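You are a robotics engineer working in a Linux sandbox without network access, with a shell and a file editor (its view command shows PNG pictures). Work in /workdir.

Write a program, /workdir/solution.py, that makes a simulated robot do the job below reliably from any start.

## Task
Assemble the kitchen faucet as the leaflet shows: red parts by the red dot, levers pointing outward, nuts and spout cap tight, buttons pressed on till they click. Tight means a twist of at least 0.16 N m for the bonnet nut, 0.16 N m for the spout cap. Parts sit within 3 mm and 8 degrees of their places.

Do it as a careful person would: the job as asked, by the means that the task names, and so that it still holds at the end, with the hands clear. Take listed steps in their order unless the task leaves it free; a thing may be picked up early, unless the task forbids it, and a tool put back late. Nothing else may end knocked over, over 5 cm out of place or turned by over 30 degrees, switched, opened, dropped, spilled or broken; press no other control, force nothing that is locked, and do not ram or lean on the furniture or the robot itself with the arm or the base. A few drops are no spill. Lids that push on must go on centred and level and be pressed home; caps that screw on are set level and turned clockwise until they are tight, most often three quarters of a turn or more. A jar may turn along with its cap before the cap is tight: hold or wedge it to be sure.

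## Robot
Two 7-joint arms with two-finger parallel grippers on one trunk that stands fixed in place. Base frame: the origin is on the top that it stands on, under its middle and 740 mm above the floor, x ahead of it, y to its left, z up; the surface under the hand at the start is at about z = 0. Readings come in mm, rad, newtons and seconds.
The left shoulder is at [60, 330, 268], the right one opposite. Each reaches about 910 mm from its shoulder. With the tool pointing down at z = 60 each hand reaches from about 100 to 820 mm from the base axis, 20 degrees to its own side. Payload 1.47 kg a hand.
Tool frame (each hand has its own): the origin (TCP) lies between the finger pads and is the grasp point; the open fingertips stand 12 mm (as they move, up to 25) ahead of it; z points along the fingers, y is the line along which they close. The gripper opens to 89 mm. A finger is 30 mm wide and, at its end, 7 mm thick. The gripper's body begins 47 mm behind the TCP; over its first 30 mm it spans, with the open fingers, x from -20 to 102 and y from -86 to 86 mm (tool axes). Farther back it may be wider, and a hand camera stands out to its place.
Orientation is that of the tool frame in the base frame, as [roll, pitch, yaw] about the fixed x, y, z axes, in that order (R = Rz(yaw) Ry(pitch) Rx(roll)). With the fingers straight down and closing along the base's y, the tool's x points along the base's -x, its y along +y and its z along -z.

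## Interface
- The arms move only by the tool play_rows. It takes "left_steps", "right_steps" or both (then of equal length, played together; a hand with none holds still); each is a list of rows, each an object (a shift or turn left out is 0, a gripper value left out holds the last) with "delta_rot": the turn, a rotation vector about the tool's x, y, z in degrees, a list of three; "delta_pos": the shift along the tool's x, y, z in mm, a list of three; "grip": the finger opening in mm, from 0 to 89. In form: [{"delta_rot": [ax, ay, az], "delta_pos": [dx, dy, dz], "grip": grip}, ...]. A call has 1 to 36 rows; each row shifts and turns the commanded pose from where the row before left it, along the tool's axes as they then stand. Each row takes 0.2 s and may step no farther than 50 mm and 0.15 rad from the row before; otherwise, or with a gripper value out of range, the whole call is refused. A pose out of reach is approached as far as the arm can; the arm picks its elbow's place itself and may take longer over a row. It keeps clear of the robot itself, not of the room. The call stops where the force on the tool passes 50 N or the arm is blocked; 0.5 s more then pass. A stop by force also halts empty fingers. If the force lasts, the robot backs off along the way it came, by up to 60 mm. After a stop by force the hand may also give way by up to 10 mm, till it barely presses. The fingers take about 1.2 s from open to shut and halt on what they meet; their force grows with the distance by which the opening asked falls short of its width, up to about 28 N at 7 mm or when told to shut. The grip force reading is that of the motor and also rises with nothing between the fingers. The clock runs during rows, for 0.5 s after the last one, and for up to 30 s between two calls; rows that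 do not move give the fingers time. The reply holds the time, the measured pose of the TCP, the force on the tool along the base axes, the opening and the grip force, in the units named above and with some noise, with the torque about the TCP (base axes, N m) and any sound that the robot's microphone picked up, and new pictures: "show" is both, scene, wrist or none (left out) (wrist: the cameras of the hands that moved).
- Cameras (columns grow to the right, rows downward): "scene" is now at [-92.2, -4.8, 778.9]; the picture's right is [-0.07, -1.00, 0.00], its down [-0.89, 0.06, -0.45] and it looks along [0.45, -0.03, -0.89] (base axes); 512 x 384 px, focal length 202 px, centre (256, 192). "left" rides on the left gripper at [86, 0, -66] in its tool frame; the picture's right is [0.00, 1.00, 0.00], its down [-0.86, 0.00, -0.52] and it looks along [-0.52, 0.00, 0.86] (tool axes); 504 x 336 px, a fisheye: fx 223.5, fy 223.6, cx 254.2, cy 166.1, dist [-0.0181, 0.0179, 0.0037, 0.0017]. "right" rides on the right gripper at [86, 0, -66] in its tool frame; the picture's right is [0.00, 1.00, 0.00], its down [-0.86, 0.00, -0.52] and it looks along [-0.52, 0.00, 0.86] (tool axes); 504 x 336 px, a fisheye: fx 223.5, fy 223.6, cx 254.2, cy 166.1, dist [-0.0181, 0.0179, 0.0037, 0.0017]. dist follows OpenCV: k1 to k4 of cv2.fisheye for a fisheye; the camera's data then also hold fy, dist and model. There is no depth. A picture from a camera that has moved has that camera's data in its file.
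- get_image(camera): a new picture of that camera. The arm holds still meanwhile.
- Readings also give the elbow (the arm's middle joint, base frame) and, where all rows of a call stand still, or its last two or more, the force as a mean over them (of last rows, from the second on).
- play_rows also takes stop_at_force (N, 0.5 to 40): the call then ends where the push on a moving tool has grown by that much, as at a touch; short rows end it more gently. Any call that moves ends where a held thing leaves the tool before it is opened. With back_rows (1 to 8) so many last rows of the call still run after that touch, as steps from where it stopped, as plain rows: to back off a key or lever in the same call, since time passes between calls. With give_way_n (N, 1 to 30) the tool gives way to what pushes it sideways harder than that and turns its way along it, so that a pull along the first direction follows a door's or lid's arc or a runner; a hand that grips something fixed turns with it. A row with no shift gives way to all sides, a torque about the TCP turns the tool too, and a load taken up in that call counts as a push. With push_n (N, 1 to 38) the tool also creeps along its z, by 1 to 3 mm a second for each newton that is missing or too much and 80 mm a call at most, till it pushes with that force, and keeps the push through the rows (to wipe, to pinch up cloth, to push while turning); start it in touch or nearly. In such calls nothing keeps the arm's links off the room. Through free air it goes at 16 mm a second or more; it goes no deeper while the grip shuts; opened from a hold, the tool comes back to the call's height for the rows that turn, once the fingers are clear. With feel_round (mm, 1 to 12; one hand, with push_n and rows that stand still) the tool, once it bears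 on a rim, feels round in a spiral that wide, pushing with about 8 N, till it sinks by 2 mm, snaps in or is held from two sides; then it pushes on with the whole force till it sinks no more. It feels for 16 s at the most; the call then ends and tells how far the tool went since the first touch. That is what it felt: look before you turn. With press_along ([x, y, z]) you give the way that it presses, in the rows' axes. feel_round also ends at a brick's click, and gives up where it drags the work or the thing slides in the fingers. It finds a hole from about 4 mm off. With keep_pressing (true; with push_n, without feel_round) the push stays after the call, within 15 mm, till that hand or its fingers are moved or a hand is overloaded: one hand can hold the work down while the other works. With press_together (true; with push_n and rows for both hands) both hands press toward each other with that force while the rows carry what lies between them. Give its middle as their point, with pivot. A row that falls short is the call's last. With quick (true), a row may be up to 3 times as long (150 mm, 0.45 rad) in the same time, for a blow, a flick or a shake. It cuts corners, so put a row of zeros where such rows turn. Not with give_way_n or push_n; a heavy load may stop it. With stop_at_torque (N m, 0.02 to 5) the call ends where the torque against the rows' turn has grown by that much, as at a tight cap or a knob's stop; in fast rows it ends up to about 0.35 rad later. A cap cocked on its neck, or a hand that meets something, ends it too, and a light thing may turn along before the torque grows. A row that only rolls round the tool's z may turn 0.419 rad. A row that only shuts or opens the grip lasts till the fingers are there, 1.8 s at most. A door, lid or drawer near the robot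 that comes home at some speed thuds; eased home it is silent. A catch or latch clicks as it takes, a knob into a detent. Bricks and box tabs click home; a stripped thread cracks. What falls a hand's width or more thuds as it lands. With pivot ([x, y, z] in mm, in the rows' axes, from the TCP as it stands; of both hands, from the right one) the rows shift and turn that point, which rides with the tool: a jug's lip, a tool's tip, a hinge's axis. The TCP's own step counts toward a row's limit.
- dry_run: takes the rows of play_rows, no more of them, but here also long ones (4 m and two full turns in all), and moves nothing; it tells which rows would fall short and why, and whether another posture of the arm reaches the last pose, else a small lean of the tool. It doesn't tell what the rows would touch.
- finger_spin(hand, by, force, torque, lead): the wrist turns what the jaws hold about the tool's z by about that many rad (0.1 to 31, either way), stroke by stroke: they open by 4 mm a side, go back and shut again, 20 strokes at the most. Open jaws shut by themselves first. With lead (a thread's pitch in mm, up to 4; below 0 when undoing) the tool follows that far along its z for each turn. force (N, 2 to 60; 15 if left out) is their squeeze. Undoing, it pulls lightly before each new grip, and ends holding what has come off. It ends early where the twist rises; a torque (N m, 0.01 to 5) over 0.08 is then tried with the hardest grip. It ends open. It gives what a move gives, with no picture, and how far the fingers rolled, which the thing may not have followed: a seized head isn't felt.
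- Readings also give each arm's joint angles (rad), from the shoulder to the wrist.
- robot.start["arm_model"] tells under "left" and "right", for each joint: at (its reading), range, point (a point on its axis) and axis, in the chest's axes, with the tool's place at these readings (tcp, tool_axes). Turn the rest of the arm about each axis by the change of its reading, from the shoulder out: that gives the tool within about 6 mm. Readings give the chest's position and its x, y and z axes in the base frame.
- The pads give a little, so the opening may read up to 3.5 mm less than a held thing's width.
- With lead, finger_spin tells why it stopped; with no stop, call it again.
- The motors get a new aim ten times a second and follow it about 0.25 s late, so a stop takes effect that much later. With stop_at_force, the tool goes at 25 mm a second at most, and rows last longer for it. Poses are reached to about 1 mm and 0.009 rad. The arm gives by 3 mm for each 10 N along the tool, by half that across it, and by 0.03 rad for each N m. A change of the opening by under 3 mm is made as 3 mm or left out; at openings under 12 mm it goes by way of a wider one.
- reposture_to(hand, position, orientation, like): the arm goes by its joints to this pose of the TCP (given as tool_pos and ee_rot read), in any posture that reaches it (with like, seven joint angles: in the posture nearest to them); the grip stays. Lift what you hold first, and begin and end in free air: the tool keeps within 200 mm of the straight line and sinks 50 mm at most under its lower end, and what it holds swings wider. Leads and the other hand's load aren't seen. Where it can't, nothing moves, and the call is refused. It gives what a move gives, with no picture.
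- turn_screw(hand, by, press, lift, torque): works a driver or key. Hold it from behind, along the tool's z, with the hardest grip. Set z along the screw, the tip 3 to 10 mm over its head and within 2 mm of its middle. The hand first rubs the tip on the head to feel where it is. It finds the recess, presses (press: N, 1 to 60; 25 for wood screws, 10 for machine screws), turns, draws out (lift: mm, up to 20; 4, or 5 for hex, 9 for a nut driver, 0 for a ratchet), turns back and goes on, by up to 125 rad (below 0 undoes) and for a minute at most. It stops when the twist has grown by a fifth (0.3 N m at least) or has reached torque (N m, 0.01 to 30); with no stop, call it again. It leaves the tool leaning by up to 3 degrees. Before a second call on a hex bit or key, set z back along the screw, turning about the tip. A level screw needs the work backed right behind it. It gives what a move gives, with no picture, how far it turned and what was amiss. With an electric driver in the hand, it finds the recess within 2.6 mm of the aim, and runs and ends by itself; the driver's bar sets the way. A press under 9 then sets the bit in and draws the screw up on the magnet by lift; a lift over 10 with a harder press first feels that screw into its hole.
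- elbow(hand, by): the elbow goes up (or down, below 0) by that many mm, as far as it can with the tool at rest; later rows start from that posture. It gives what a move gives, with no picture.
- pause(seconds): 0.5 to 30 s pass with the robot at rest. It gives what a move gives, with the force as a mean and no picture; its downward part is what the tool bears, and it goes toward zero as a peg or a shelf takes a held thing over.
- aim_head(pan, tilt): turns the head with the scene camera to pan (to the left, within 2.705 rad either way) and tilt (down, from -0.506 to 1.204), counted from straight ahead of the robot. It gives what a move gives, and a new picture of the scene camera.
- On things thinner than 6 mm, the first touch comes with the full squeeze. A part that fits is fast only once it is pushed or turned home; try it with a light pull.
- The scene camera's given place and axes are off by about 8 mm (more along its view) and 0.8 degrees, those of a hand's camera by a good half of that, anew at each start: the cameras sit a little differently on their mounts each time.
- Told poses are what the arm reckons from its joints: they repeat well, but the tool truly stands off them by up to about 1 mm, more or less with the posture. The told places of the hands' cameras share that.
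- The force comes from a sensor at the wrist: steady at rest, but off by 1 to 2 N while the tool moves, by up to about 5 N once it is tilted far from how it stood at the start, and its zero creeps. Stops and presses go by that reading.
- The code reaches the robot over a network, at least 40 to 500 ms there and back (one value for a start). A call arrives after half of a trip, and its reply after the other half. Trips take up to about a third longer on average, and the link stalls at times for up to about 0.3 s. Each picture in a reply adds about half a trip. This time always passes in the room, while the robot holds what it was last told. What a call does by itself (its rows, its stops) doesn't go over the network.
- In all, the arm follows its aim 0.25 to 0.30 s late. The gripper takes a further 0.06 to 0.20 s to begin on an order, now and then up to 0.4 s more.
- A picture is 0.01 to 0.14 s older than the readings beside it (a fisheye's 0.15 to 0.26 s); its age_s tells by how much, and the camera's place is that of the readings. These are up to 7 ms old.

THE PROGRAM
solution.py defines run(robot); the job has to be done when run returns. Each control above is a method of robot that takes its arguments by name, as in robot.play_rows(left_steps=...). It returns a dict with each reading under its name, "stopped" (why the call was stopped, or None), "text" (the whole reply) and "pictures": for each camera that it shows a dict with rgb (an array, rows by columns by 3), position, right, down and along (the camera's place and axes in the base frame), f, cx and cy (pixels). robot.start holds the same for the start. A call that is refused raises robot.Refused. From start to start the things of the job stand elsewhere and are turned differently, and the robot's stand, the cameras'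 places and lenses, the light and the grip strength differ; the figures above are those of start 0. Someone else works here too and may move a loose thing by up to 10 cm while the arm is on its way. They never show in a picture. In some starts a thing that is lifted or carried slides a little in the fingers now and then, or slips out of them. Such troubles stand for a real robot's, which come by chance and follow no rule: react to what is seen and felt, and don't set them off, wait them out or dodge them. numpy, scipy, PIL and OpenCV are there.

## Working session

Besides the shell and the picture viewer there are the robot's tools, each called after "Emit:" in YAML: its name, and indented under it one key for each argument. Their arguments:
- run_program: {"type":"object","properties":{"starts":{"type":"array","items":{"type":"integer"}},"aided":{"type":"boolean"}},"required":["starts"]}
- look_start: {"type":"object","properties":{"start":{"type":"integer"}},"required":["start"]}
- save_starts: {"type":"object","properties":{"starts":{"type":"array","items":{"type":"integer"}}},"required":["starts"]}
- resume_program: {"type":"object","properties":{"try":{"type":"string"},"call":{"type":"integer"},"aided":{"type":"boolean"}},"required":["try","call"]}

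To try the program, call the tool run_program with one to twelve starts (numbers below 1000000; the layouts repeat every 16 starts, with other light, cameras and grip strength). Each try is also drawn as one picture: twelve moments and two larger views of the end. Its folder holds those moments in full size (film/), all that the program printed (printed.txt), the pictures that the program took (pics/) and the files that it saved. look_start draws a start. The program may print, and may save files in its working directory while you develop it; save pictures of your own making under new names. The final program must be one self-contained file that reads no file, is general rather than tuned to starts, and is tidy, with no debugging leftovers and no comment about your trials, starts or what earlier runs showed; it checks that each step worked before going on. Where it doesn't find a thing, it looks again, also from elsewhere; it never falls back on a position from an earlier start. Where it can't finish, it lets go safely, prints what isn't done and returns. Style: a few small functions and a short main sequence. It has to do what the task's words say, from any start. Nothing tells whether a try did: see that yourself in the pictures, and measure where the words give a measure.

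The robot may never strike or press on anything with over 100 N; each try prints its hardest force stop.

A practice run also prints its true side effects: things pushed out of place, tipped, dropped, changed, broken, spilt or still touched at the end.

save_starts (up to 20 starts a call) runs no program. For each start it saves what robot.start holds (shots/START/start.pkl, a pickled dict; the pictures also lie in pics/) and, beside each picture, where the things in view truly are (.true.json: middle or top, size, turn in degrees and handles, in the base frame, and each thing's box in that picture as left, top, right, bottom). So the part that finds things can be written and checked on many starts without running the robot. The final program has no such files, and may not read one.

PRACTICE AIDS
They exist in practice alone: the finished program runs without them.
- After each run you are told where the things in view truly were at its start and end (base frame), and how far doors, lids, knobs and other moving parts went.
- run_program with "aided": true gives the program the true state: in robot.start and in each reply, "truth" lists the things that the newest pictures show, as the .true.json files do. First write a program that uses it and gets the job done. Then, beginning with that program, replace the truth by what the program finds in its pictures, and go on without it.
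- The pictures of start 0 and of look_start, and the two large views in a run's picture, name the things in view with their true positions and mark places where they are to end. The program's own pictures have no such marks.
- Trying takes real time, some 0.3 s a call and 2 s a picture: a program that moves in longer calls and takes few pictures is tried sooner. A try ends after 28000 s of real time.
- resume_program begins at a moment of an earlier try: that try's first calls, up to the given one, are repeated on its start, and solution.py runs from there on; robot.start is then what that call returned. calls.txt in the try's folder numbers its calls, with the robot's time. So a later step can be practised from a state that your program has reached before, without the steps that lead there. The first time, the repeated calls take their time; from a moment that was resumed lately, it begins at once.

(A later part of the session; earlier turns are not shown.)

```bash
cd /workdir/dev; cat p1_geo.py p2_view.py p3_things.py
```

```text
"""Assembles the kitchen faucet: finds the parts with the hand cameras and fits them in the leaflet's order."""
from copy import copy
from itertools import product

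import cv2
import numpy as np
from scipy.optimize import least_squares
from scipy.spatial import cKDTree
from scipy.spatial.transform import Rotation

# ---------------------------------------------------------------- poses (4 x 4, mm and degrees)


def shift(x=0.0, y=0.0, z=0.0):
    T = np.eye(4)
    T[:3, 3] = x, y, z
    return T


def twist(v):
    """Poses from [shift, rotation vector] in the last axis of v."""
    v = np.asarray(v, float)
    T = np.zeros(v.shape[:-1] + (4, 4))
    T[..., :3, :3] = Rotation.from_rotvec(v[..., 3:], degrees=True).as_matrix()
    T[..., :3, 3], T[..., 3, 3] = v[..., :3], 1
    return T


def turn(x=0.0, y=0.0, z=0.0):
    return twist([0, 0, 0, x, y, z])


def untwist(T):
    return np.r_[T[:3, 3], Rotation.from_matrix(T[:3, :3]).as_rotvec(degrees=True)]


def apply(T, points):
    return points @ np.swapaxes(T[..., :3, :3], -1, -2) + T[..., None, :3, 3]


def place_of(T, point):
    return T[:3, :3] @ point + T[:3, 3]


def unit(v):
    return v / (np.linalg.norm(v, axis=-1, keepdims=True) + 1e-9)


def heading(v):
    return np.degrees(np.arctan2(v[1], v[0]))


def lean_of(axis):
    """The angle between an axis and the vertical."""
    return np.degrees(np.arccos(np.clip(axis[2], -1, 1)))


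inv, norm = np.linalg.inv, np.linalg.norm
RANDOM = np.random.default_rng(0)

# ---------------------------------------------------------------- shapes


def loft(colour, profile, sides=0, stretch=1.0, slot=0.0, at=np.eye(4)):
    """A surface through rings of (radius, height): round, with flats, or drawn out along y."""
    a = np.radians(np.arange(24) * 15 + (0 if sides else 7.5))
    reach = 1 / np.cos((a + np.pi / sides) % (2 * np.pi / sides) - np.pi / sides) if sides else 1
    x, y = reach * np.cos(a), reach * np.sin(a)
    rings = [np.c_[r * x, r * y * stretch + slot * np.sign(y), np.full(24, z)] for r, z in profile]
    rings = apply(at, np.array(rings))
    return colour, rings[:, 3::6] if sides == 4 else rings[:, 2::4] if sides == 6 else rings


def rod(colour, radius, z0, z1, **form):
    return loft(colour, [(0, z0), (radius, z0), (radius, z1), (0, z1)], **form)


def box(colour, x0, x1, y0, y1, z0, z1, at=np.eye(4)):
    middle = at @ shift((x0 + x1) / 2, (y0 + y1) / 2)
    return rod(colour, (x1 - x0) / 2, z0, z1, sides=4, stretch=(y1 - y0) / (x1 - x0), at=middle)


def edge_samples(rings, spacing):
    """Points along a loft's edges, each with its direction and the normals of both faces."""
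    ahead = np.roll(rings, -1, 1)
    normal = unit(np.cross(ahead[:-1] - rings[1:], ahead[1:] - rings[:-1]))
    padded = np.concatenate([normal[:1], normal, normal[-1:]])
    hoops = np.stack([rings, ahead, padded[:-1], padded[1:]], 2)
    ribs = np.stack([rings[:-1], rings[1:], normal, np.roll(normal, 1, 1)], 2)
    for a, b, left, right in np.concatenate([hoops, ribs]).reshape(-1, 4, 3):
        count = int(np.ceil(norm(b - a) / spacing - 0.05)) if left @ right < 0.9999 else 0
        for f in (np.arange(count) + 0.5) / max(count, 1):
            yield a + f * (b - a), unit(b - a), left, right


class Shape:
    """A thing's surface: as coloured triangles, as the edges that a camera may see, and as points to keep off."""

    def __init__(self, *lofts, spacing=2.0):
        faces, colours = [], []
        for colour, rings in lofts:
            ahead = np.roll(rings, -1, 1)
            for corners in (rings[:-1], ahead[:-1], ahead[1:]), (rings[:-1], ahead[1:], rings[1:]):
                faces += list(np.stack(corners, 2).reshape(-1, 3, 3))
            colours += [colour] * (len(faces) - len(colours))
        faces = np.array(faces)
        area = norm(np.cross(faces[:, 1] - faces[:, 0], faces[:, 2] - faces[:, 0]), axis=1) / 2
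        self.faces, self.colours, self.area = faces[area > 0.01], np.array(colours)[area > 0.01], area[area > 0.01]
        self.edges = np.array([e for _, rings in lofts for e in edge_samples(rings, spacing)])
        picked = np.searchsorted(np.cumsum(area), np.arange(1, area.sum(), 4 * spacing ** 2))
        inside = np.einsum('ij,ijk->ik', RANDOM.dirichlet([1, 1, 1], len(picked)), faces[picked])
        self.points = np.concatenate([self.edges[:, 0], inside])
        self.middle = (self.points.min(0) + self.points.max(0)) / 2

    def joined(self, other, T):
        """This shape with the other one added at T."""
        whole, edges = copy(self), other.edges @ T[:3, :3].T
        edges[:, 0] += T[:3, 3]
        for name, more in dict(faces=apply(T, other.faces), points=apply(T, other.points), edges=edges,
                               colours=other.colours, area=other.area).items():
            setattr(whole, name, np.concatenate([getattr(self, name), more]))
        return whole

    def outline(self, eye, others=()):
        """The silhouette and crease points seen from eye, with their directions."""
        point, _, left, right = self.edges.transpose(1, 0, 2)
        a, b = ((eye - point) * left).sum(1) > 0, ((eye - point) * right).sum(1) > 0
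        edges = self.edges[(a != b) | (a & ((left * right).sum(1) < 0.6))]
        lifted = edges[:, 0] + 0.15 * unit(edges[:, 2] + edges[:, 3])
        return edges[~hidden(eye, lifted, np.concatenate([self.faces, *others]))][:, :2]


def hidden(eye, points, faces):
    """Which points lie behind one of the triangles."""
    a, b, c = (faces - eye).transpose(1, 0, 2)
    volume = (a * np.cross(b, c)).sum(1)
    a, b, c, volume = (v[volume < -1e-6] for v in (a, b, c, volume))
    u, v, w = ((points - eye) @ (n / volume[:, None]).T for n in (np.cross(b, c), np.cross(c, a), np.cross(a, b)))
    return ((u >= 0) & (v >= 0) & (w >= 0) & (u + v + w > 1.001)).any(1)


# ---------------------------------------------------------------- pictures

MOUNT = shift(86.4, 0, -66.4) @ turn(y=-31.13) @ turn(z=90)


def fingertip(gap):
    """How far the fingertips stand ahead of the tool's origin."""
    return np.sqrt(55 ** 2 - ((gap - 18) / 2) ** 2) - 29.7


def finger_faces(gap):
    """Triangles that enclose what the hand camera sees of its own gripper, in the tool frame."""
    y, tip = gap / 2, fingertip(gap)
    side = [box('', -16, 16, y - 0.7, y + 9, tip - 45, tip + 1), box('', -17, 17, y, y + 30, tip - 70, tip - 36)]
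    side = Shape(*side, spacing=100).faces
    return np.concatenate([side, apply(turn(z=180), side)])


def slope_of(rgb):
    """The change of each colour along the columns and rows, as a share of the brightness around."""
    level = 32 * (cv2.GaussianBlur(rgb.mean(2), (0, 0), 4)[..., None] + 40)
    return np.dstack([cv2.Scharr(rgb, -1, 1, 0), cv2.Scharr(rgb, -1, 0, 1)]) / level


def grain_of(slope):
    """The edges' normals as vectors at twice their angle: near 1 long on an edge, near 0 elsewhere."""
    gx, gy = slope[..., :3], slope[..., 3:]
    grain = np.dstack([(gx * gx - gy * gy).mean(2), 2 * (gx * gy).mean(2)])
    return grain / (norm(grain, axis=2, keepdims=True) + 0.025 ** 2)


class View:
    """A picture from a hand camera; mount is that camera's own correction, shared by its views."""

    def __init__(self, picture, mount, gap):
        self.picture, self.mount, self.told = picture, mount, np.eye(4)
        self.told[:3] = np.transpose([picture[k] for k in ('right', 'down', 'along', 'position')])
        self.tool = self.told @ inv(MOUNT)
        self.fingers = apply(self.tool, finger_faces(gap))
        self.rgb = cv2.GaussianBlur(np.float32(picture['rgb']), (0, 0), 0.7)
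        self.slope = slope_of(self.rgb)
        self.grain = grain_of(self.slope)
        self.grey = np.median(self.rgb[20:230, 100:400], (0, 1)) + 5

    @property
    def camera(self):
        return self.told @ self.mount

    def pixels(self, points):
        """Where points given in the camera's frame show in the picture."""
        p = self.picture
        r = norm(points[..., :2], axis=-1) + 1e-9
        a = np.arctan2(r, points[..., 2])
        a = a * np.polyval([*p['dist'][::-1], 1], a * a)
        return points[..., :2] * (a / r)[..., None] * [p['f'], p['fy']] + [p['cx'], p['cy']]

    def project(self, T, points):
        return self.pixels(apply(inv(self.camera) @ T, points))

    def covers(self, uv):
        u, v = uv[..., 0] - self.picture['cx'], uv[..., 1] - self.picture['cy']
        return (np.hypot(u, v) < 243) & (v > -162) & (v < 128)

    def mask(self, others=()):
        """The pixels that the fingers or the other triangles take up."""
        mask = np.zeros(self.rgb.shape[:2], np.uint8)
        faces = apply(inv(self.camera), np.concatenate([self.fingers, *others]))
        faces = faces[(faces[..., 2] > 0).any(1)]
        rims = faces[:, :, None] + (np.roll(faces, -1, 1) - faces)[:, :, None] * np.arange(6)[:, None] / 6
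        for rim in np.int32(np.round(self.pixels(rims.reshape(-1, 18, 3)))):
            cv2.fillPoly(mask, [rim], 255)
        return cv2.dilate(mask, np.ones((5, 5)))

    def outline(self, shape, T, others=()):
        """The edge points of shape at T that this picture should show, with their directions."""
        back = inv(T)
        edges = shape.outline((back @ self.camera)[:3, 3], [apply(back, f) for f in (self.fingers, *others)])
        return edges[self.covers(self.project(T, edges[:, 0]))]

    def trace(self, T, edges):
        """The pixels of edge points, and the unit normals of the edges there."""
        uv = self.project(T, edges[:, 0])
        along = unit(self.project(T, edges[:, 0] + edges[:, 1]) - uv)
        return uv, along[..., ::-1] * [1, -1]


def sample(image, uv):
    flat = np.float32(uv).reshape(-1, uv.shape[-2] if uv.ndim > 2 else 1, 2)
    if not flat.size:
        return np.zeros(uv.shape[:-1] + image.shape[2:])
    return cv2.remap(image, flat, None, cv2.INTER_LINEAR).reshape(uv.shape[:-1] + image.shape[2:])


def agreement(view, T, edges):
    """For each edge point and pose: 1 where the picture has an edge running the same way, -1 across."""
    uv, n = view.trace(T, edges)
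    grain = sample(view.grain, uv)
    return grain[..., 0] * (n[..., 0] ** 2 - n[..., 1] ** 2) + grain[..., 1] * 2 * n[..., 0] * n[..., 1]


def nearest_edges(view, T, edges, reach):
    """For each edge point: the pixel of the picture's edge close by, its normal, and a weight."""
    uv, n = view.trace(T, edges)
    steps = np.arange(-reach - 1, reach + 1.1, 0.5)
    slope = sample(view.slope, uv[:, None] + steps[:, None] * n[:, None])
    across = norm(slope[..., :3] * n[:, None, :1] + slope[..., 3:] * n[:, None, 1:], axis=-1)
    purity = (across / (norm(slope, axis=-1) + 1e-9))[:, 1:-1] ** 4
    before, here, after = across[:, :-2], across[:, 1:-1], across[:, 2:]
    merit = (here >= before) * (here > after) * purity * here / (here + 0.06)
    best = np.arange(len(uv)), (merit * np.exp(-(steps[1:-1] / reach) ** 2)).argmax(1)
    peak = steps[1:-1][best[1]] + np.clip((after - before) / (4 * abs(2 * here - before - after) + 1e-9), -0.25, 0.25)[best]
    return uv + peak[:, None] * n, n, merit[best]


def adjust(shape, views, pose_in, count, reaches=(4, 3, 2, 1.5), others=()):
    """Finds the count numbers x (each about 1 in size) with which shape at pose_in(x, view) fits the pictures."""
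    x = np.zeros(count)
    for reach in reaches:
        edges = [view.outline(shape, pose_in(x, view), others) for view in views]
        found = [nearest_edges(view, pose_in(x, view), e, reach) for view, e in zip(views, edges)]

        def misfit(x):
            miss = [(((view.project(pose_in(x, view), e[:, 0]) - uv) * n).sum(1), weight)
                    for view, e, (uv, n, weight) in zip(views, edges, found)]
            return np.concatenate([x] + [m * np.sqrt(w / (1 + abs(m) * 4 / reach) ** 1.5) for m, w in miss])

        x = least_squares(misfit, x, xtol=1e-3, ftol=1e-4, max_nfev=12).x
    return x


def refine(shape, T, views, spread, axes=None, **options):
    """The pose near T that fits best; spread says how far it may shift along and turn about the axes."""
    frame, free = shift(*place_of(T, shape.middle)), np.diag(spread)[np.flatnonzero(spread)]
    frame[:3, :3] = np.eye(3) if axes is None else axes[:3, :3]

    def pose_in(x, view=None):
        return frame @ twist(x @ free) @ inv(frame) @ T

    return pose_in(adjust(shape, views, pose_in, len(free), **options))


def seek(shape, T, views, spread, axes=None, others=()):
    """Like refine, but first tries many poses up to twice the spread away."""
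    frame = shift(*place_of(T, shape.middle))
    frame[:3, :3] = np.eye(3) if axes is None else axes[:3, :3]
    steps = RANDOM.uniform(-2, 2, (3000, 6)) * (np.array(spread) > 0)
    poses = frame @ twist(steps * spread) @ inv(frame) @ T
    marks = np.concatenate([agreement(view, poses, view.outline(shape, T, others)) for view in views], 1)
    best = poses[np.argmax(marks.sum(1) / (marks.shape[1] + 1) - 0.005 * (steps ** 2).sum(1))]
    return refine(shape, best, views, np.minimum(spread, 2), axes, others=others, reaches=(3, 2, 1.5))
# ---------------------------------------------------------------- the things of the job

SOCKET_Y = 102.0


def patch(colour, radius, z, **form):
    """A flat mark, or the mouth of a hole, on a level face."""
    return loft(colour, [(radius, z), (radius, z + 0.02), (0, z + 0.02)], **form)


def pillar(colour, radius, z0, z1, **form):
    """A rod that grows out of another face."""
    return loft(colour, [(radius + 0.3, z0), (radius, z0), (radius, z1), (0, z1)], **form)


def sleeve(colour, inner, outer, z0, z1):
    return loft(colour, [(inner, z0 + 1), (inner, z0), (outer, z0), (outer, z1), (inner, z1), (inner, z0 + 1)])


def cartridge(colour):
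    return Shape(loft(colour, [(0, 0), (6.2, 0), (7.5, 2.5), (7.5, 21)], sides=4, stretch=1.24),
                 rod('brass', 12.1, 21, 23.7), pillar(colour, 6.9, 23.7, 36),
                 rod('brass', 3.9, 36, 51, sides=4), rod('brass', 2.6, 51, 60))


def button(colour):
    return Shape(loft(colour, [(0, 0), (10.5, 0), (10.5, 11.3), (6, 12.5), (0, 13)]))


def valve_seat(side, colour):
    at = shift(0, side * SOCKET_Y)
    return (pillar('brass', 13.4, 62.3, 83.6, at=at), patch('', 7.85, 83.6, sides=4, stretch=1.27, at=at),
            patch(colour, 4.6, 62.3, at=shift(-16, side * 61.2)))


FAUCET = Shape(box('', -55, 55, -160, 160, 30, 46.4), *(box('', -55, 55, y, y + 24, 0, 30) for y in (-160, 136)),
               loft('', [(28, 47.5), (27.7, 47.5), (27.7, 61.3), (26.7, 62.3), (0, 62.3)], slot=102.4),
               loft('brass', [(13.65, 62.3), (13.35, 62.3), (13.35, 125.8), (7.7, 125.8), (7.7, 70), (0, 70)]),
               *valve_seat(1, 'red'), *valve_seat(-1, 'blue'), spacing=3)
RACK = Shape(box('brass', -22, 22, -85, 85, 0, 15.8), patch('', 6.4, 15.8),
             *(patch('', 10.5, 15.8, at=shift(0, y)) for y in (-58, 58)), spacing=4)
STAND = Shape(box('brass', -35, 35, -35, 35, 0, 10.5), box('brass', -35, 15, -165, -35, 0, 10.5),
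              pillar('brass', 11.3, 10.5, 47.3), box('brass', -35, -9, -161, -136, 10.5, 60), spacing=4)
LEAFLET = Shape(box('white', 0, 0.5, -210, 210, 0, 297, at=shift(z=3.5) @ turn(y=30)), spacing=6)
TRUNK = Shape(rod('', 50, 0, 12), rod('', 38, 12, 80), box('', -100, 72, -27, 27, 80, 108),
              box('', -32, 14, -17, 17, 0, 450, at=shift(z=108) @ turn(y=-4)),
              *(loft('', [(66, 0), (66, 12), (46, 12), (46, 190), (62, 230), (62, 330), (0, 330)], at=shift(60, y))
                for y in (-330, 330)), spacing=7)


def resting(shape, R, floor=0.0):
    """The pose in which shape, turned by R, lies on the floor around the origin."""
    points = apply(R, shape.points)
    return shift(*-(points.min(0) + points.max(0))[:2] / 2, floor - points[:, 2].min()) @ R


def turned(rests, period, step):
    return [turn(z=yaw) @ rest for rest in rests for yaw in np.arange(0, period or 1, step)]


class Kind:
    """A kind of part.

    width, band: the fingers take it that wide, between these heights, closing along its y turned by one of yaws.
    period: it looks the same after that turn about its axis (0: it is round).
    heights: of its foot on the faucet: seated, where the fit gets close, and clear of all that it slides over.
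    least: the merit and the tint from which on it counts as seen.
    """

    def __init__(self, name, shape, width, band, heights, least, period=0, yaws=range(0, 360, 15), pitches=(0,)):
        self.name, self.shape, self.width, self.band, self.least = name, shape, width, band, least
        self.period, self.yaws = period, yaws
        self.seated, self.gate, self.clear = heights
        step = 250 / norm(shape.points[:, :2] - shape.middle[:2], axis=1).max()
        self.upright = turned([resting(shape, turn(y=pitch), 10 * (i == 0 < len(pitches) - 1))
                               for i, pitch in enumerate(pitches)], period, step)
        sides = [turn(x=roll) @ turn(y=pitches[-1]) for roll in (78, 90, 102, -78, -90, -102)[:3 + 3 * (period == 360)]]
        self.fallen = (turned([resting(shape, R) for R in sides], 360, min(step, 10))
                       + turned([resting(shape, turn(x=180) @ turn(y=pitches[-1]))], period, step))


CARTRIDGES = {colour: Kind(colour + ' cartridge', cartridge(colour), 7.8, (37.5, 51), (62.8, 83.6, 102), (0.27, 0.12),
                           period=180) for colour in ('red', 'blue')}
BUTTONS = {colour: Kind(colour + ' button', button(colour), 21, (2, 11.3), (119.5, 123, 141), (0.6, 0.6))
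           for colour in ('red', 'blue')}
NUT = Kind('nut', Shape(rod('brass', 17.05, 0, 15.1, sides=6), patch('', 8.1, 15.1), patch('', 13.5, 0, at=turn(x=180))),
           34.1, (2.5, 15.1), (79.5, 88, 136), (0.52, 0.55), period=60, yaws=range(30, 360, 60))
BELL = Kind('bell', Shape(loft('steel', [(23, 30), (24.5, 0), (25.7, 0), (24.6, 20), (23.7, 33), (18, 38), (15, 39.9),
                                         (7.5, 39.9), (7.5, 36), (0, 36)])),
            49.4, (15, 33), (62.3, 88, 136), (0.48, 0.75))
DIVERTER = Kind('diverter', Shape(loft('white', [(0, 0), (4.6, 0), (6.05, 2.5), (6.05, 18), (9.5, 18), (9.5, 27), (0, 27)])),
                19, (19.3, 27), (108.3, 125.8, 143), (0.62, 0.5))
RING = Kind('ring', Shape(sleeve('white', 14.85, 21.7, 0, 9.1)), 43.4, (2, 9.1), (62.3, 125.8, 150), (0.68, 0.55))
SPOUT = Kind('spout', Shape(sleeve('steel', 13.85, 20.2, 0, 41.2),
                            loft('steel', [(8.9, 19), (8.9, 155)], at=shift(z=8.5) @ turn(y=64.8)),
                            rod('steel', 11.85, 51.3, 84.2, at=shift(150)), rod('', 8.9, 48.9, 51.3, at=shift(150)), spacing=3),
             40.4, (33.3, 41.2), (71.5, 125.8, 150), (0.5, 0.5), period=360, yaws=(90, 270), pitches=(0, 0, 8, 15, 24, 20))
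CAP = Kind('cap', Shape(loft('steel', [(0, 0), (20, 0), (19.3, 29.3), (12, 31.2), (0, 32)])),
           40, (8, 29), (116, 125.8, 150), (0.55, 0.75))
LEVER = Kind('lever', Shape(rod('steel', 12.8, 0, 15.6), patch('', 4.1, 15.6, sides=4), box('steel', 11, 65, -5.8, 5.8, 4.5, 11.5)),
             26, (2, 15.6), (102.2, 123, 141), (0.53, 0.7), period=360)
```

```bash
cd /workdir/dev; cat p4_find.py p5_arm.py
```

```text
# ---------------------------------------------------------------- finding things


class Overhead:
    """The edges of many pictures, laid onto level planes over a patch of the table."""
    CELL, RISE, LEVELS, RAYS = 2.0, 4.0, 33, 200

    def __init__(self, views, low, high, blind=()):
        self.low, size = np.array(low), np.int32((np.subtract(high, low)) / self.CELL)
        total = np.zeros((self.LEVELS, size[1], size[0], 3), np.float32)
        rays = np.dstack([*np.meshgrid(*[np.arange(-300, 301) / self.RAYS] * 2), -np.ones((601, 601))])
        for view in views:
            eye = view.camera[:3, 3]
            uv = view.project(shift(*eye), rays)
            weight = view.covers(uv) * (sample(view.mask(blind), uv) == 0) / norm(rays, axis=2) ** 3
            layer = np.float32(np.dstack([grain_of(slope_of(sample(view.rgb, uv))), np.ones((601, 601))]) * weight[..., None])
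            for level, plane in enumerate(total):
                zoom = self.RAYS / max(eye[2] - level * self.RISE, 30)
                warp = np.c_[np.eye(2) * zoom * self.CELL, (self.low - eye[:2]) * zoom + 300]
                plane += cv2.warpAffine(layer, warp, size, flags=cv2.INTER_LINEAR | cv2.WARP_INVERSE_MAP)
        self.grain = np.ascontiguousarray(np.moveaxis(total[..., :2] / (total[..., 2:] + 0.15), 3, 1))

    def match(self, shape, rest, count=120):
        """How well shape, turned as in rest, fits at each cell."""
        edges = shape.outline(inv(rest)[:3] @ [20, 30, 3000, 1])
        point, along = apply(rest, edges[:, 0]), edges[:, 1] @ rest[:3, :3].T
        keep = np.flatnonzero((abs(along[:, 2]) < 0.9) & (point[:, 2] < self.RISE * (self.LEVELS - 1)))
        keep = keep[::len(keep) // count + 1]
        score = np.zeros(self.grain.shape[2:], np.float32)
        rows, columns = score.shape
        cells = np.int32(np.round(point[keep] / [self.CELL, self.CELL, self.RISE]))
        for (i, j, level), angle in zip(cells, 2 * np.arctan2(along[keep, 1], along[keep, 0])):
            a, b = self.grain[max(level, 0), :, max(j, 0):rows + j, max(i, 0):columns + i]
            score[max(-j, 0):rows - j, max(-i, 0):columns - i] -= cv2.addWeighted(a, np.cos(angle), b, np.sin(angle), 0)
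        return score / len(keep)

    def peaks(self, shape, rests, count):
        """The best few places for shape, as (score, pose)."""
        best, which = np.zeros(self.grain.shape[2:], np.float32), np.zeros(self.grain.shape[2:], int)
        for index, rest in enumerate(rests):
            score = self.match(shape, rest)
            which[score > best] = index
            best = np.maximum(best, score)
        cells = np.argwhere((best == cv2.dilate(best, np.ones((13, 13)))) & (best > 0.05))
        cells = sorted(map(tuple, cells), key=lambda cell: -best[cell])[:count]
        return [(best[c], shift(*self.low + np.multiply(c[::-1], self.CELL)) @ rests[which[c]]) for c in cells]


def nearest_views(views, point, count):
    """The closest views in which the fingers leave the point free."""
    free = [v for v in views if v.covers(v.project(shift(*point), np.zeros((1, 3))))[0]
            and not hidden(v.camera[:3, 3], point[None], v.fingers)[0]]
    return sorted(free, key=lambda v: norm(v.camera[:3, 3] - point))[:count]


def merit(shape, T, views, others=()):
    """How well the outline of shape at T shows in the views: 1 at best, about 0 by chance."""
    marks = np.concatenate([[]] + [agreement(v, T, v.outline(shape, T, others)).ravel() for v in views])
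    return marks.sum() / (len(marks) + 10)


def hues(rgb):
    """Which of the colours, given relative to the table's grey, count as each named colour."""
    warm, yellow = -np.diff(np.log(rgb + 0.15)).T
    plain = (abs(warm) < 0.22) & (abs(yellow) < 0.28)
    return {'red': warm > 0.42, 'blue': yellow < -0.15, 'steel': plain, 'white': plain & (rgb.min(1) > 1.25),
            'brass': (yellow > 0.22) & (warm < 0.7) | (rgb.min(1) > 2.2)}


def tint(shape, T, views, others=()):
    """The share of the shape's faces that show in their own colour, for the colour that shows least."""
    middle = shape.faces.mean(1)
    normal = unit(np.cross(shape.faces[:, 1] - shape.faces[:, 0], shape.faces[:, 2] - shape.faces[:, 0]))
    seen, right = np.zeros((2, len(middle)))
    for view in views:
        eye = (inv(T) @ view.camera)[:3, 3]
        uv, size = view.project(T, middle), shape.area * (normal * unit(eye - middle)).sum(1)
        cover = np.concatenate([shape.faces] + [apply(inv(T), f) for f in (view.fingers, *others)])
        size *= (size > 0) * view.covers(uv) * ~hidden(eye, middle + 0.2 * normal, cover)
        seen += size
        for colour, shows in hues(sample(view.rgb, uv) / view.grey).items():
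            right += size * shows * (shape.colours == colour)
    return min(right[shape.colours == c].sum() / (seen[shape.colours == c].sum() + 1)
               for c in set(shape.colours) - {''})


def calibrate(views, faucet):
    """Corrects the views' camera mounts by the faucet's looks; returns the faucet's pose."""
    views = [view for view in views if len(view.outline(FAUCET, faucet)) > 150]
    mounts = list({id(view.mount): view.mount for view in views}.values())

    def correction(x, mount):
        index = 3 + 6 * [m is mount for m in mounts].index(True)
        return twist(x[index:index + 6] * [3, 3, 3, 0.5, 0.5, 0.5])

    def placed(x):
        return faucet @ shift(*3 * x[:2]) @ turn(z=x[2])

    def pose_in(x, view):
        return view.camera @ inv(view.camera @ correction(x, view.mount)) @ placed(x)

    x = adjust(FAUCET, views, pose_in, 3 + 6 * len(mounts), reaches=(5, 4, 3, 2, 1.5))
    for mount in mounts:
        mount[:] = mount @ correction(x, mount)
    return placed(x)
# ---------------------------------------------------------------- the arms

DOWN = turn(y=180)


class Trouble(Exception):
    """A step did not go as it should."""


def line(a, b, step=40.0):
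    """Poses on the straight way from a to b."""
    move = untwist(inv(a) @ b)
    count = int(max(norm(move[:3]) / step, norm(move[3:]) / min(step / 2, 8))) + 1
    return [a @ twist(move * (i + 1) / count) for i in range(count)]


class Arm:
    def __init__(self, robot, side):
        self.robot, self.side, self.outward = robot, side, 1 if side == 'left' else -1
        self.base = shift(60, 330 * self.outward)
        self.mount, self.bias = np.eye(4), np.zeros(3)
        self.read(robot.start)

    def read(self, reply):
        """Takes in a reply. The camera's data tell the pose more exactly than the tool's reading does."""
        self.reply, self.gap = reply, reply[self.side + '_finger_gap']
        place = np.array(reply[self.side + '_tool_pos'])
        if self.side in reply['pictures']:
            self.view = View(reply['pictures'][self.side], self.mount, self.gap)
            self.bias = self.view.tool[:3, 3] - place
        self.pose = shift(*place + self.bias)
        self.pose[:3, :3] = Rotation.from_euler('xyz', reply[self.side + '_ee_rot']).as_matrix()

    def call(self, name, **options):
        self.read(getattr(self.robot, name)(**options))
        return not self.reply['stopped']

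    def rows(self, poses, **more):
        moves = [untwist(inv(a) @ b).tolist() for a, b in zip([self.pose] + poses, poses)]
        return [dict(delta_pos=move[:3], delta_rot=move[3:], **more) for move in moves]

    def play(self, poses, grip=None, **options):
        """Goes through the poses; tells whether nothing stopped the arm."""
        rows = self.rows(poses) if grip is None else self.rows(poses, grip=float(grip))
        return all(self.call('play_rows', **{self.side + '_steps': rows[i:i + 36]}, **options)
                   for i in range(0, len(rows), 36))

    def reaches(self, poses):
        rows = self.rows(poses[::-(len(poses) // 36 + 1)][::-1])
        return 'every row is in reach' in self.robot.dry_run(**{self.side + '_steps': rows})['text']

    def move(self, goal, step=40.0, **options):
        return self.play(line(self.pose, goal, step), **options)

    def grip(self, opening):
        self.play([self.pose], grip=min(opening, 89))

    def look(self):
        self.play([self.pose], show='wrist')
        return self.view

    def miss(self, goal):
        return norm(goal[:3, 3] - self.pose[:3, 3])

    def polar(self, T):
        """A tool pose about the shoulder: bearing, radius, height, lean (two numbers) and the wrist's roll."""
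        place = T[:3, 3] - self.base[:3, 3]
        R = turn(z=-heading(place)) @ T
        lean = unit(np.cross([0, 0, -1], R[:3, 2])) * lean_of(-R[:3, 2])
        roll = heading((turn(*-lean) @ R @ DOWN)[:, 0]) % 360
        return np.array([heading(place), norm(place[:2]), place[2], lean[0], lean[1], roll])

    def unpolar(self, bearing, radius, height, lean_x, lean_y, roll):
        return self.base @ turn(z=bearing) @ shift(radius, 0, height) @ turn(lean_x, lean_y) @ turn(z=roll) @ DOWN

    def arc(self, a, b, step=40.0):
        """Poses from a, near the present pose, to b: round the shoulder, and within the wrist's range."""
        a, b = self.polar(a), self.polar(b)
        a[5] += 360 * round((180 + self.outward * np.degrees(self.reply[self.side + '_joint angles'][6]) - a[5]) / 360)
        d = b - a
        length = norm([np.radians(d[0]) * max(a[1], b[1]), d[1], d[2]])
        angle = abs(d[0] + d[5]) + norm(d[3:5]) + np.radians(max(norm(a[3:5]), norm(b[3:5]))) * abs(d[0])
        count = int(max(length / step, angle / min(step / 2, 8))) + 1
        return [self.unpolar(*a + d * (i + 1) / count) for i in range(count)]

    def strain(self, T):
        """How awkward a tool pose is for this arm: 0 at best, infinite if it is surely out of reach."""
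        _, _, _, lean_x, lean_y, roll = self.polar(T)
        wrist = place_of(T, [0, 0, -230]) - self.base[:3, 3]
        radius, lean = norm(wrist[:2]), np.hypot(lean_x, lean_y)
        if abs(roll - 180) > 145 or not 180 < radius < 800 or lean > 62 or abs(heading(wrist)) > 115:
            return np.inf
        return (max(0, 260 - radius) / 8 + max(0, radius - 520) / 40 + ((roll - 180) / 90) ** 2 + lean / 10
                + max(0, -self.outward * heading(wrist) - 60) / 10)


# ---------------------------------------------------------------- room for the hand


def hand_boxes(gap, load=None):
    """Boxes (lowest corner, highest corner) that enclose the hand, and the points of its load, in the tool frame."""
    y, tip = gap / 2, fingertip(gap)
    finger = [((-15.5, y, tip - 8), (15.5, y + 7.5, tip)), ((-17, y, tip - 45), (17, y + 13, tip - 8)),
              ((-18, y, -36), (18, y + 30, -19)), ((-20, y, -85), (20, 56 + 0.36 * gap, -32))]
    boxes = finger + [((a[0], -b[1], a[2]), (b[0], -a[1], b[2])) for a, b in finger]
    boxes += [((-22, -52, -75), (22, 52, -47)), ((-37, -52, -165), (37, 52, -70)), ((-48, -48, -300), (48, 48, -160)),
              ((72, -15, -102), (111, 15, -64)), ((30, -10, -130), (90, 10, -85)), ((-57, -16, -124), (-30, 16, -78))]
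    return np.array(boxes + ([] if load is None else [(load.min(0), load.max(0))]))


def lowest(T, boxes):
    """The height of the lowest corner of the boxes, with the tool at T."""
    return (boxes * T[2, :3]).min(1).sum(1).min() + T[2, 3]


def clearance(T, boxes, points):
    """The distance from the boxes, with the tool at T, to the nearest point; 30 at most."""
    local = apply(inv(T), points)
    local = local[((local > boxes[:, 0].min(0) - 30) & (local < boxes[:, 1].max(0) + 30)).all(1), None]
    return norm(np.maximum(np.maximum(boxes[:, 0] - local, local - boxes[:, 1]), 0), axis=2).min(initial=30)


def route(arm, goal, boxes, points):
    """The lowest way up, across and down to the goal that keeps off the points; None if there is none."""
    ends = [clearance(T, boxes, points) for T in (arm.pose, goal)]
    refusals = 0
    for height in np.arange(max(arm.pose[2, 3], goal[2, 3]), 480, 25):
        a, b = (shift(z=height - T[2, 3]) @ T for T in (arm.pose, goal))
        legs = zip((line(arm.pose, a, 15), arm.arc(a, b, 15), line(b, goal, 15)),
                   (min(ends[0], 10) - 2, 15, min(ends[1], 10) - 2), (-9, 45, -9))
        if all(lowest(T, boxes) > floor and clearance(T, boxes, points) >= room for leg, room, floor in legs for T in leg):
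            way = line(arm.pose, a) + [a] + arm.arc(a, b) + [b] + line(b, goal)
            if arm.reaches(way):
                return way
            refusals += 1
            if refusals == 3:
                break
    return None
```

```bash
cd /workdir/dev; cat p6_bench.py p7_take.py
```

```text
# ---------------------------------------------------------------- the bench: what stands where

LOOKOUTS = (330, -55), (480, -30), (300, -5), (440, 5), (480, 35), (320, 35), (350, 62)
TABLE = (-20, -720), (720, 720)


class Thing:
    def __init__(self, shape, pose, kind=None):
        self.shape, self.pose, self.kind = shape, pose, kind

    @property
    def middle(self):
        return place_of(self.pose, self.shape.middle)


class Bench:
    def __init__(self, robot):
        self.arms = Arm(robot, 'right'), Arm(robot, 'left')
        self.trunk, self.faucet = Thing(TRUNK, np.eye(4)), None
        self.fixtures, self.parts, self.views = [], [], []

    def things(self, *but):
        return [t for t in (self.trunk, self.faucet, *self.fixtures, *self.parts) if t and t not in but]

    def points(self, *but):
        return np.concatenate([apply(t.pose, t.shape.points) for t in self.things(*but)])

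    def faces(self, near, *but):
        """The triangles of the things that may hide what lies at a point."""
        return [apply(t.pose, t.shape.faces) for t in self.things(*but)
                if norm(apply(t.pose, t.shape.points)[:, :2] - near[:2], axis=1).min() < 150]

    def travel(self, arm, goal, opening=None, load=None, but=()):
        """Takes the hand to the goal with the other arm out of the way; tells whether there was a way."""
        self.clear_way_for(arm)
        way = route(arm, goal, hand_boxes(max(arm.gap, opening or 0), load), self.points(*but))
        if way and not (arm.play(way, grip=opening) and arm.miss(goal) < 15):
            raise Trouble(f'the {arm.side} arm did not get there: {arm.reply["stopped"]}')
        return bool(way)

    def clear_way_for(self, arm):
        self.park(self.arms[arm is self.arms[0]])

    def park(self, arm):
        goal = arm.unpolar(85 * arm.outward, 370, 340, 0, 0, 180)
        if arm.miss(goal) > 30:
            way = route(arm, goal, hand_boxes(arm.gap), self.points())
            arm.play(way or line(arm.pose, shift(z=60) @ arm.pose) + arm.arc(shift(z=60) @ arm.pose, goal))

    def survey(self):
        """Pictures of the whole table, from above."""
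        self.views = []
        for arm in self.arms:
            for radius, bearing in LOOKOUTS:
                eye = arm.base @ turn(z=-arm.outward * bearing) @ shift(radius, 0, 350) @ turn(z=180) @ turn(y=20)
                if self.travel(arm, eye @ DOWN @ shift(*-MOUNT[:3, 3]), opening=89):
                    self.views.append(arm.look())

    def best_fit(self, shape, overhead, rests, spread, least, tries=8):
        """The pose of shape that the views bear out best, apart from the known things; None if none is good."""
        taken, found = cKDTree(self.points(*self.fixtures)), []
        for _, T in overhead.peaks(shape, rests, 40):
            if tries and np.mean(taken.query(apply(T, shape.points[::7]))[0] < 4) < 0.2:
                tries, middle = tries - 1, place_of(T, shape.middle)
                others = self.faces(middle)
                views = nearest_views(self.views, middle, 5)
                T = refine(shape, T, views, spread, others=others, reaches=(4, 3, 2, 1.5))
                found.append((merit(shape, T, views, others), tint(shape, T, views, others), T))
        good = [f for f in found if f[0] > least[0] and f[1] > least[1]]
        return max(good, key=lambda f: f[0])[2] if good else None

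    def find_faucet(self):
        """Finds the faucet, and by it how the cameras truly sit on the hands."""
        rests = [turn(z=yaw) for yaw in range(-90, 90, 3)]
        T = Overhead(self.views, *TABLE).peaks(FAUCET, rests, 1)[0][1]
        T = calibrate(self.views, T)
        if merit(FAUCET, T, nearest_views(self.views, T[:3, 3], 5)) < 0.45:
            raise Trouble('the faucet is not to be seen')
        self.faucet = Thing(FAUCET, T)

    def find_fixtures(self):
        self.fixtures = []
        overhead = Overhead(self.views, *TABLE, blind=self.faces(self.faucet.middle))
        for shape in LEAFLET, RACK, STAND:
            rests = [turn(z=yaw) for yaw in range(-44, 45, 2)]
            T = self.best_fit(shape, overhead, rests, [3, 3, 0, 0, 0, 2], (0.4, 0.3), tries=5)
            if T is not None:
                self.fixtures.append(Thing(shape, T))

    def study_faucet(self):
        """Looks at the faucet closely, from all sides and with each hand, to calibrate the cameras finely."""
        for arm in self.arms[::-1]:
            for roll, y in (60, 50), (140, -50), (220, 50), (300, -50):
                bearing, radius = arm.polar(self.faucet.pose @ shift(0, y))[:2]
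                if self.travel(arm, arm.unpolar(bearing, radius, 175, 0, 0, roll), opening=89):
                    self.views.append(arm.look())
        self.faucet.pose = calibrate(self.views, self.faucet.pose)

    def find_parts(self, kinds):
        """Finds a loose part for each of the kinds, as far as they show."""
        self.parts = []
        blind = [apply(t.pose, t.shape.faces) for t in self.things() if t.shape not in (RACK, STAND)]
        overhead = Overhead(self.views, *TABLE, blind=blind)
        missing = sorted(kinds, key=lambda kind: (kind in CARTRIDGES.values(), kind is CAP, -kind.least[0]))
        for fallen in False, True:
            for kind in list(missing):
                free = fallen or kind is SPOUT
                spread = [3, 3, 3, 6, 6, 4] if free else [2, 2, 0, 0, 0, 4 * bool(kind.period)]
                least = np.multiply(kind.least, 0.7 if fallen else 1)
                T = self.best_fit(kind.shape, overhead, kind.fallen if fallen else kind.upright, spread, least)
                if T is not None:
                    self.parts.append(Thing(kind.shape, T, kind))
                    missing.remove(kind)
# ---------------------------------------------------------------- taking a part


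def grips(kind, yaw, lean):
    """Tool poses in the part's frame that hold it by its band, each with a cost; the firmest first."""
    (low, high), slant = kind.band, np.sin(np.radians(lean))
    found = []
    for aside, height in product(range(-12, 13, 3), low + np.arange(0, 13, 2.0 if lean else 13)):
        contact = min(high - height, (14.5 - aside * np.sign(lean)) / (abs(slant) + 1e-9))
        grip = shift(z=height) @ turn(z=yaw) @ turn(y=lean) @ DOWN @ shift(-aside, 0, -fingertip(kind.width))
        if contact >= 3.5:
            found.append((abs(aside) / (6 if lean else 2) + max(0, 7 - contact) + drop(kind, grip), grip))
    return sorted(found, key=lambda f: f[0])


def drop(kind, grip):
    """From what height a part that is held like that has to be let go to stand it up."""
    return max(0, 1.5 - lowest(grip, hand_boxes(kind.width)))


def hover(tool, kind):
    """The pose behind a grasp from which the hand looks at the part and goes in."""
    tip = place_of(tool, [0, 0, fingertip(kind.width)])
    return tool @ shift(z=-max(45, 70 - tip[2]))


def room_for(part, grip, points):
    """The opening with which the fingers can go in, and the room that they have; None if they cannot."""
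    kind, tool, found = part.kind, part.pose @ grip, []
    if lowest(tool, hand_boxes(kind.width)) < 1 or clearance(grip, hand_boxes(kind.width + 4), kind.shape.points) < 0.2:
        return None
    for opening in kind.width + 18, kind.width + 9:
        boxes = hand_boxes(opening)
        if clearance(grip, boxes, kind.shape.points) > 0.2:
            room = min(clearance(T, boxes, points) for T in [tool] + line(tool, hover(tool, kind), 20))
            found.append((min(room, (opening - kind.width) / 2), opening))
    return max(found) if found and max(found)[0] > 1.5 else None


def seatings(kind, seat):
    """The poses in which a part of that kind sits right."""
    return [seat @ turn(z=yaw) for yaw in range(0, 360, kind.period or 15)]


def grasps(bench, part, seat, leans):
    """Ways to take the part, the best first: (arm, tool pose in the part's frame, opening)."""
    kind, found = part.kind, []
    points = bench.points(part)
    points = points[norm(points - part.middle, axis=1) < 400]
    faces = np.concatenate([kind.shape.faces[:0], *bench.faces(part.middle, part)])
    for yaw, lean in product(kind.yaws, leans):
        options = grips(kind, yaw, lean)
        strains = [arm.strain(part.pose @ options[0][1]) if options else np.inf for arm in bench.arms]
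        fitting = ((cost, grip, room_for(part, grip, points)) for cost, grip in options if min(strains) < np.inf)
        for _, (cost, grip, (room, opening)) in zip(range(3), (f for f in fitting if f[2])):
            eye = (hover(part.pose @ grip, kind) @ MOUNT)[:3, 3]
            cost += 1.5 * max(0, 7 - room) + 8 * hidden(eye, apply(part.pose, kind.shape.points[::20]), faces).mean()
            for arm, strain in zip(bench.arms, strains):
                later = 0 if lean else min(arm.strain(T @ grip) for T in seatings(kind, seat)[::1 if kind.period else 3])
                found.append((cost + strain + min(later, 20), arm, grip, opening))
    return [f[1:] for f in sorted(found, key=lambda f: f[0]) if f[0] < np.inf]


def approach(bench, part, seat):
    """Brings an open hand over the part, square to it if that can be done."""
    for leans in (0,), (-15, 15, -25, 25, -35, 35, -45, 45, -55, 55):
        refused = []
        for arm, grip, opening in grasps(bench, part, seat, leans):
            tool = part.pose @ grip
            over = hover(tool, part.kind)
            if len(refused) > 30 or any(a is arm and np.allclose(T[:3, :3], grip[:3, :3]) for a, T in refused):
                continue
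            bench.clear_way_for(arm)
            if arm.reaches(arm.arc(arm.pose, shift(z=80) @ over) + [over, tool]) and bench.travel(arm, over, opening):
                return arm, grip
            refused.append((arm, grip))
    raise Trouble(f'no way to take the {part.kind.name}')


def sight(bench, arm, part):
    """Looks at the part from close by, and corrects its pose."""
    kind, view, others = part.kind, arm.look(), bench.faces(part.middle, part)
    if kind is SPOUT or lean_of(part.pose[:3, 2]) > 3:
        views = [view] + nearest_views(bench.views, part.middle, 4)
        T = refine(kind.shape, part.pose, views, [2, 2, 2, 3, 3, 2], others=others)
    else:
        T = seek(kind.shape, part.pose, [view], [3, 3, 0, 0, 0, 4 * (kind.period in (60, 360))], others=others)
    if merit(kind.shape, T, [view], others) < 0.55 * kind.least[0] or tint(kind.shape, T, [view], others) < 0.7 * kind.least[1]:
        raise Trouble(f'the {kind.name} is not where it was')
    part.pose = T
    bench.views.append(view)


def close_on(arm, kind):
    """Shuts the fingers; where they catch a part with flats by its corners, tries again a little further round."""
    for _ in range(3):
        arm.grip(0)
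        if not kind.width + 1 < arm.gap < kind.width * 1.15 + 4:
            break
        arm.grip(kind.width + 14)
        arm.move(arm.pose @ turn(z=np.sign(arm.polar(arm.pose)[5] - 180) * (25 if kind is NUT else 40)))
    if not -3.5 < arm.gap - kind.width < 1.5:
        raise Trouble(f'the fingers have no proper hold on the {kind.name}')


def take(bench, part, seat):
    """Picks the part up; returns the arm, and the part's pose in the tool frame."""
    arm, grip = approach(bench, part, seat)
    sight(bench, arm, part)
    tool = part.pose @ grip
    arm.move(hover(tool, part.kind) @ shift(z=12))
    for _ in range(3):
        if arm.miss(tool) > 1.5:
            arm.move(tool, 5, stop_at_force=8)
    if arm.miss(tool) > 3:
        raise Trouble(f'the fingers did not get round the {part.kind.name}: {arm.reply["stopped"]}')
    off = (inv(arm.pose) @ tool)[:3, 3]
    close_on(arm, part.kind)
    bench.parts.remove(part)
    arm.move(hover(arm.pose, part.kind), 15)
    held = shift(off[0], 0, off[2]) @ inv(grip)
    if part.kind.period == 180:
        view = arm.look()
        held = max((held, held @ turn(z=90)), key=lambda T: merit(part.shape, view.tool @ T, [view]))
    return arm, held


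def check_hold(arm, kind, held, view):
    """The part's pose in the tool frame, as a picture shows it; it may have slid."""
    if abs(arm.gap - kind.width) > 4:
        raise Trouble(f'the {kind.name} has slipped out')
    T, yaw = view.tool @ held, 1.5 * (kind is LEVER)
    steady = refine(kind.shape, T, [view], [0.8, 0.2, 0.2, 0, 0.5, yaw], view.tool, reaches=(2.5, 2, 1.5))
    slid = seek(kind.shape, T, [view], [5, 0, 5, 0, 6, yaw], view.tool)
    merits = merit(kind.shape, steady, [view]), merit(kind.shape, slid, [view])
    return inv(view.tool) @ (slid if merits[1] > merits[0] + 0.07 else steady)


def put_down(bench, arm, kind, held):
    """Stands the held part on a free spot within easy reach."""
    load, points, found = apply(held, kind.shape.points), bench.points(), []
    boxes = hand_boxes(kind.width + 12, load)
    for radius, bearing, yaw in product((280, 350, 420), range(-60, 61, 12), range(0, 360, 30)):
        pose = arm.base @ turn(z=bearing) @ shift(radius) @ turn(z=yaw) @ kind.upright[-1]
        tool = pose @ inv(held)
        tool[2, 3] += max(0, 1.5 - lowest(tool, hand_boxes(kind.width)))
        regrip = min(arm.strain(pose @ turn(z=y) @ DOWN) for y in kind.yaws[::1 if kind.period else 6])
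        if abs(apply(pose, kind.shape.points)[:, 1] - bench.faucet.pose[1, 3]).max() < 600:
            found.append((arm.strain(tool) + regrip + arm.miss(tool) / 100, tool))
    for cost, tool in sorted(found, key=lambda f: f[0]):
        over = shift(z=50) @ tool
        if cost < np.inf and clearance(tool, boxes, points) > 28 and bench.travel(arm, over, load=load):
            arm.move(shift(z=-2) @ tool, 3, stop_at_force=5)
            pose = arm.pose @ held
            pose[2, 3] -= apply(pose, kind.shape.points)[:, 2].min()
            arm.grip(kind.width + 12)
            arm.move(hover(arm.pose, kind), 15)
            bench.parts.append(Thing(kind.shape, pose, kind))
            return bench.parts[-1]
    raise Trouble(f'no room to put the {kind.name} down')


def fetch(bench, kind, seat):
    """Gets a part of that kind squarely into a hand, by way of a free spot if it has to be taken at a slant."""
    parts = [part for part in bench.parts if part.kind is kind]
    if not parts:
        raise Trouble(f'no {kind.name} is to be seen')
    part = min(parts, key=lambda part: norm(part.middle - seat[:3, 3]))
    for _ in range(3):
        arm, held = take(bench, part, seat)
        held = check_hold(arm, kind, held, arm.look())
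        if lean_of(-held[:3, 2]) < 10:
            return arm, held
        part = put_down(bench, arm, kind, held)
    raise Trouble(f'the {kind.name} cannot be taken squarely')
```

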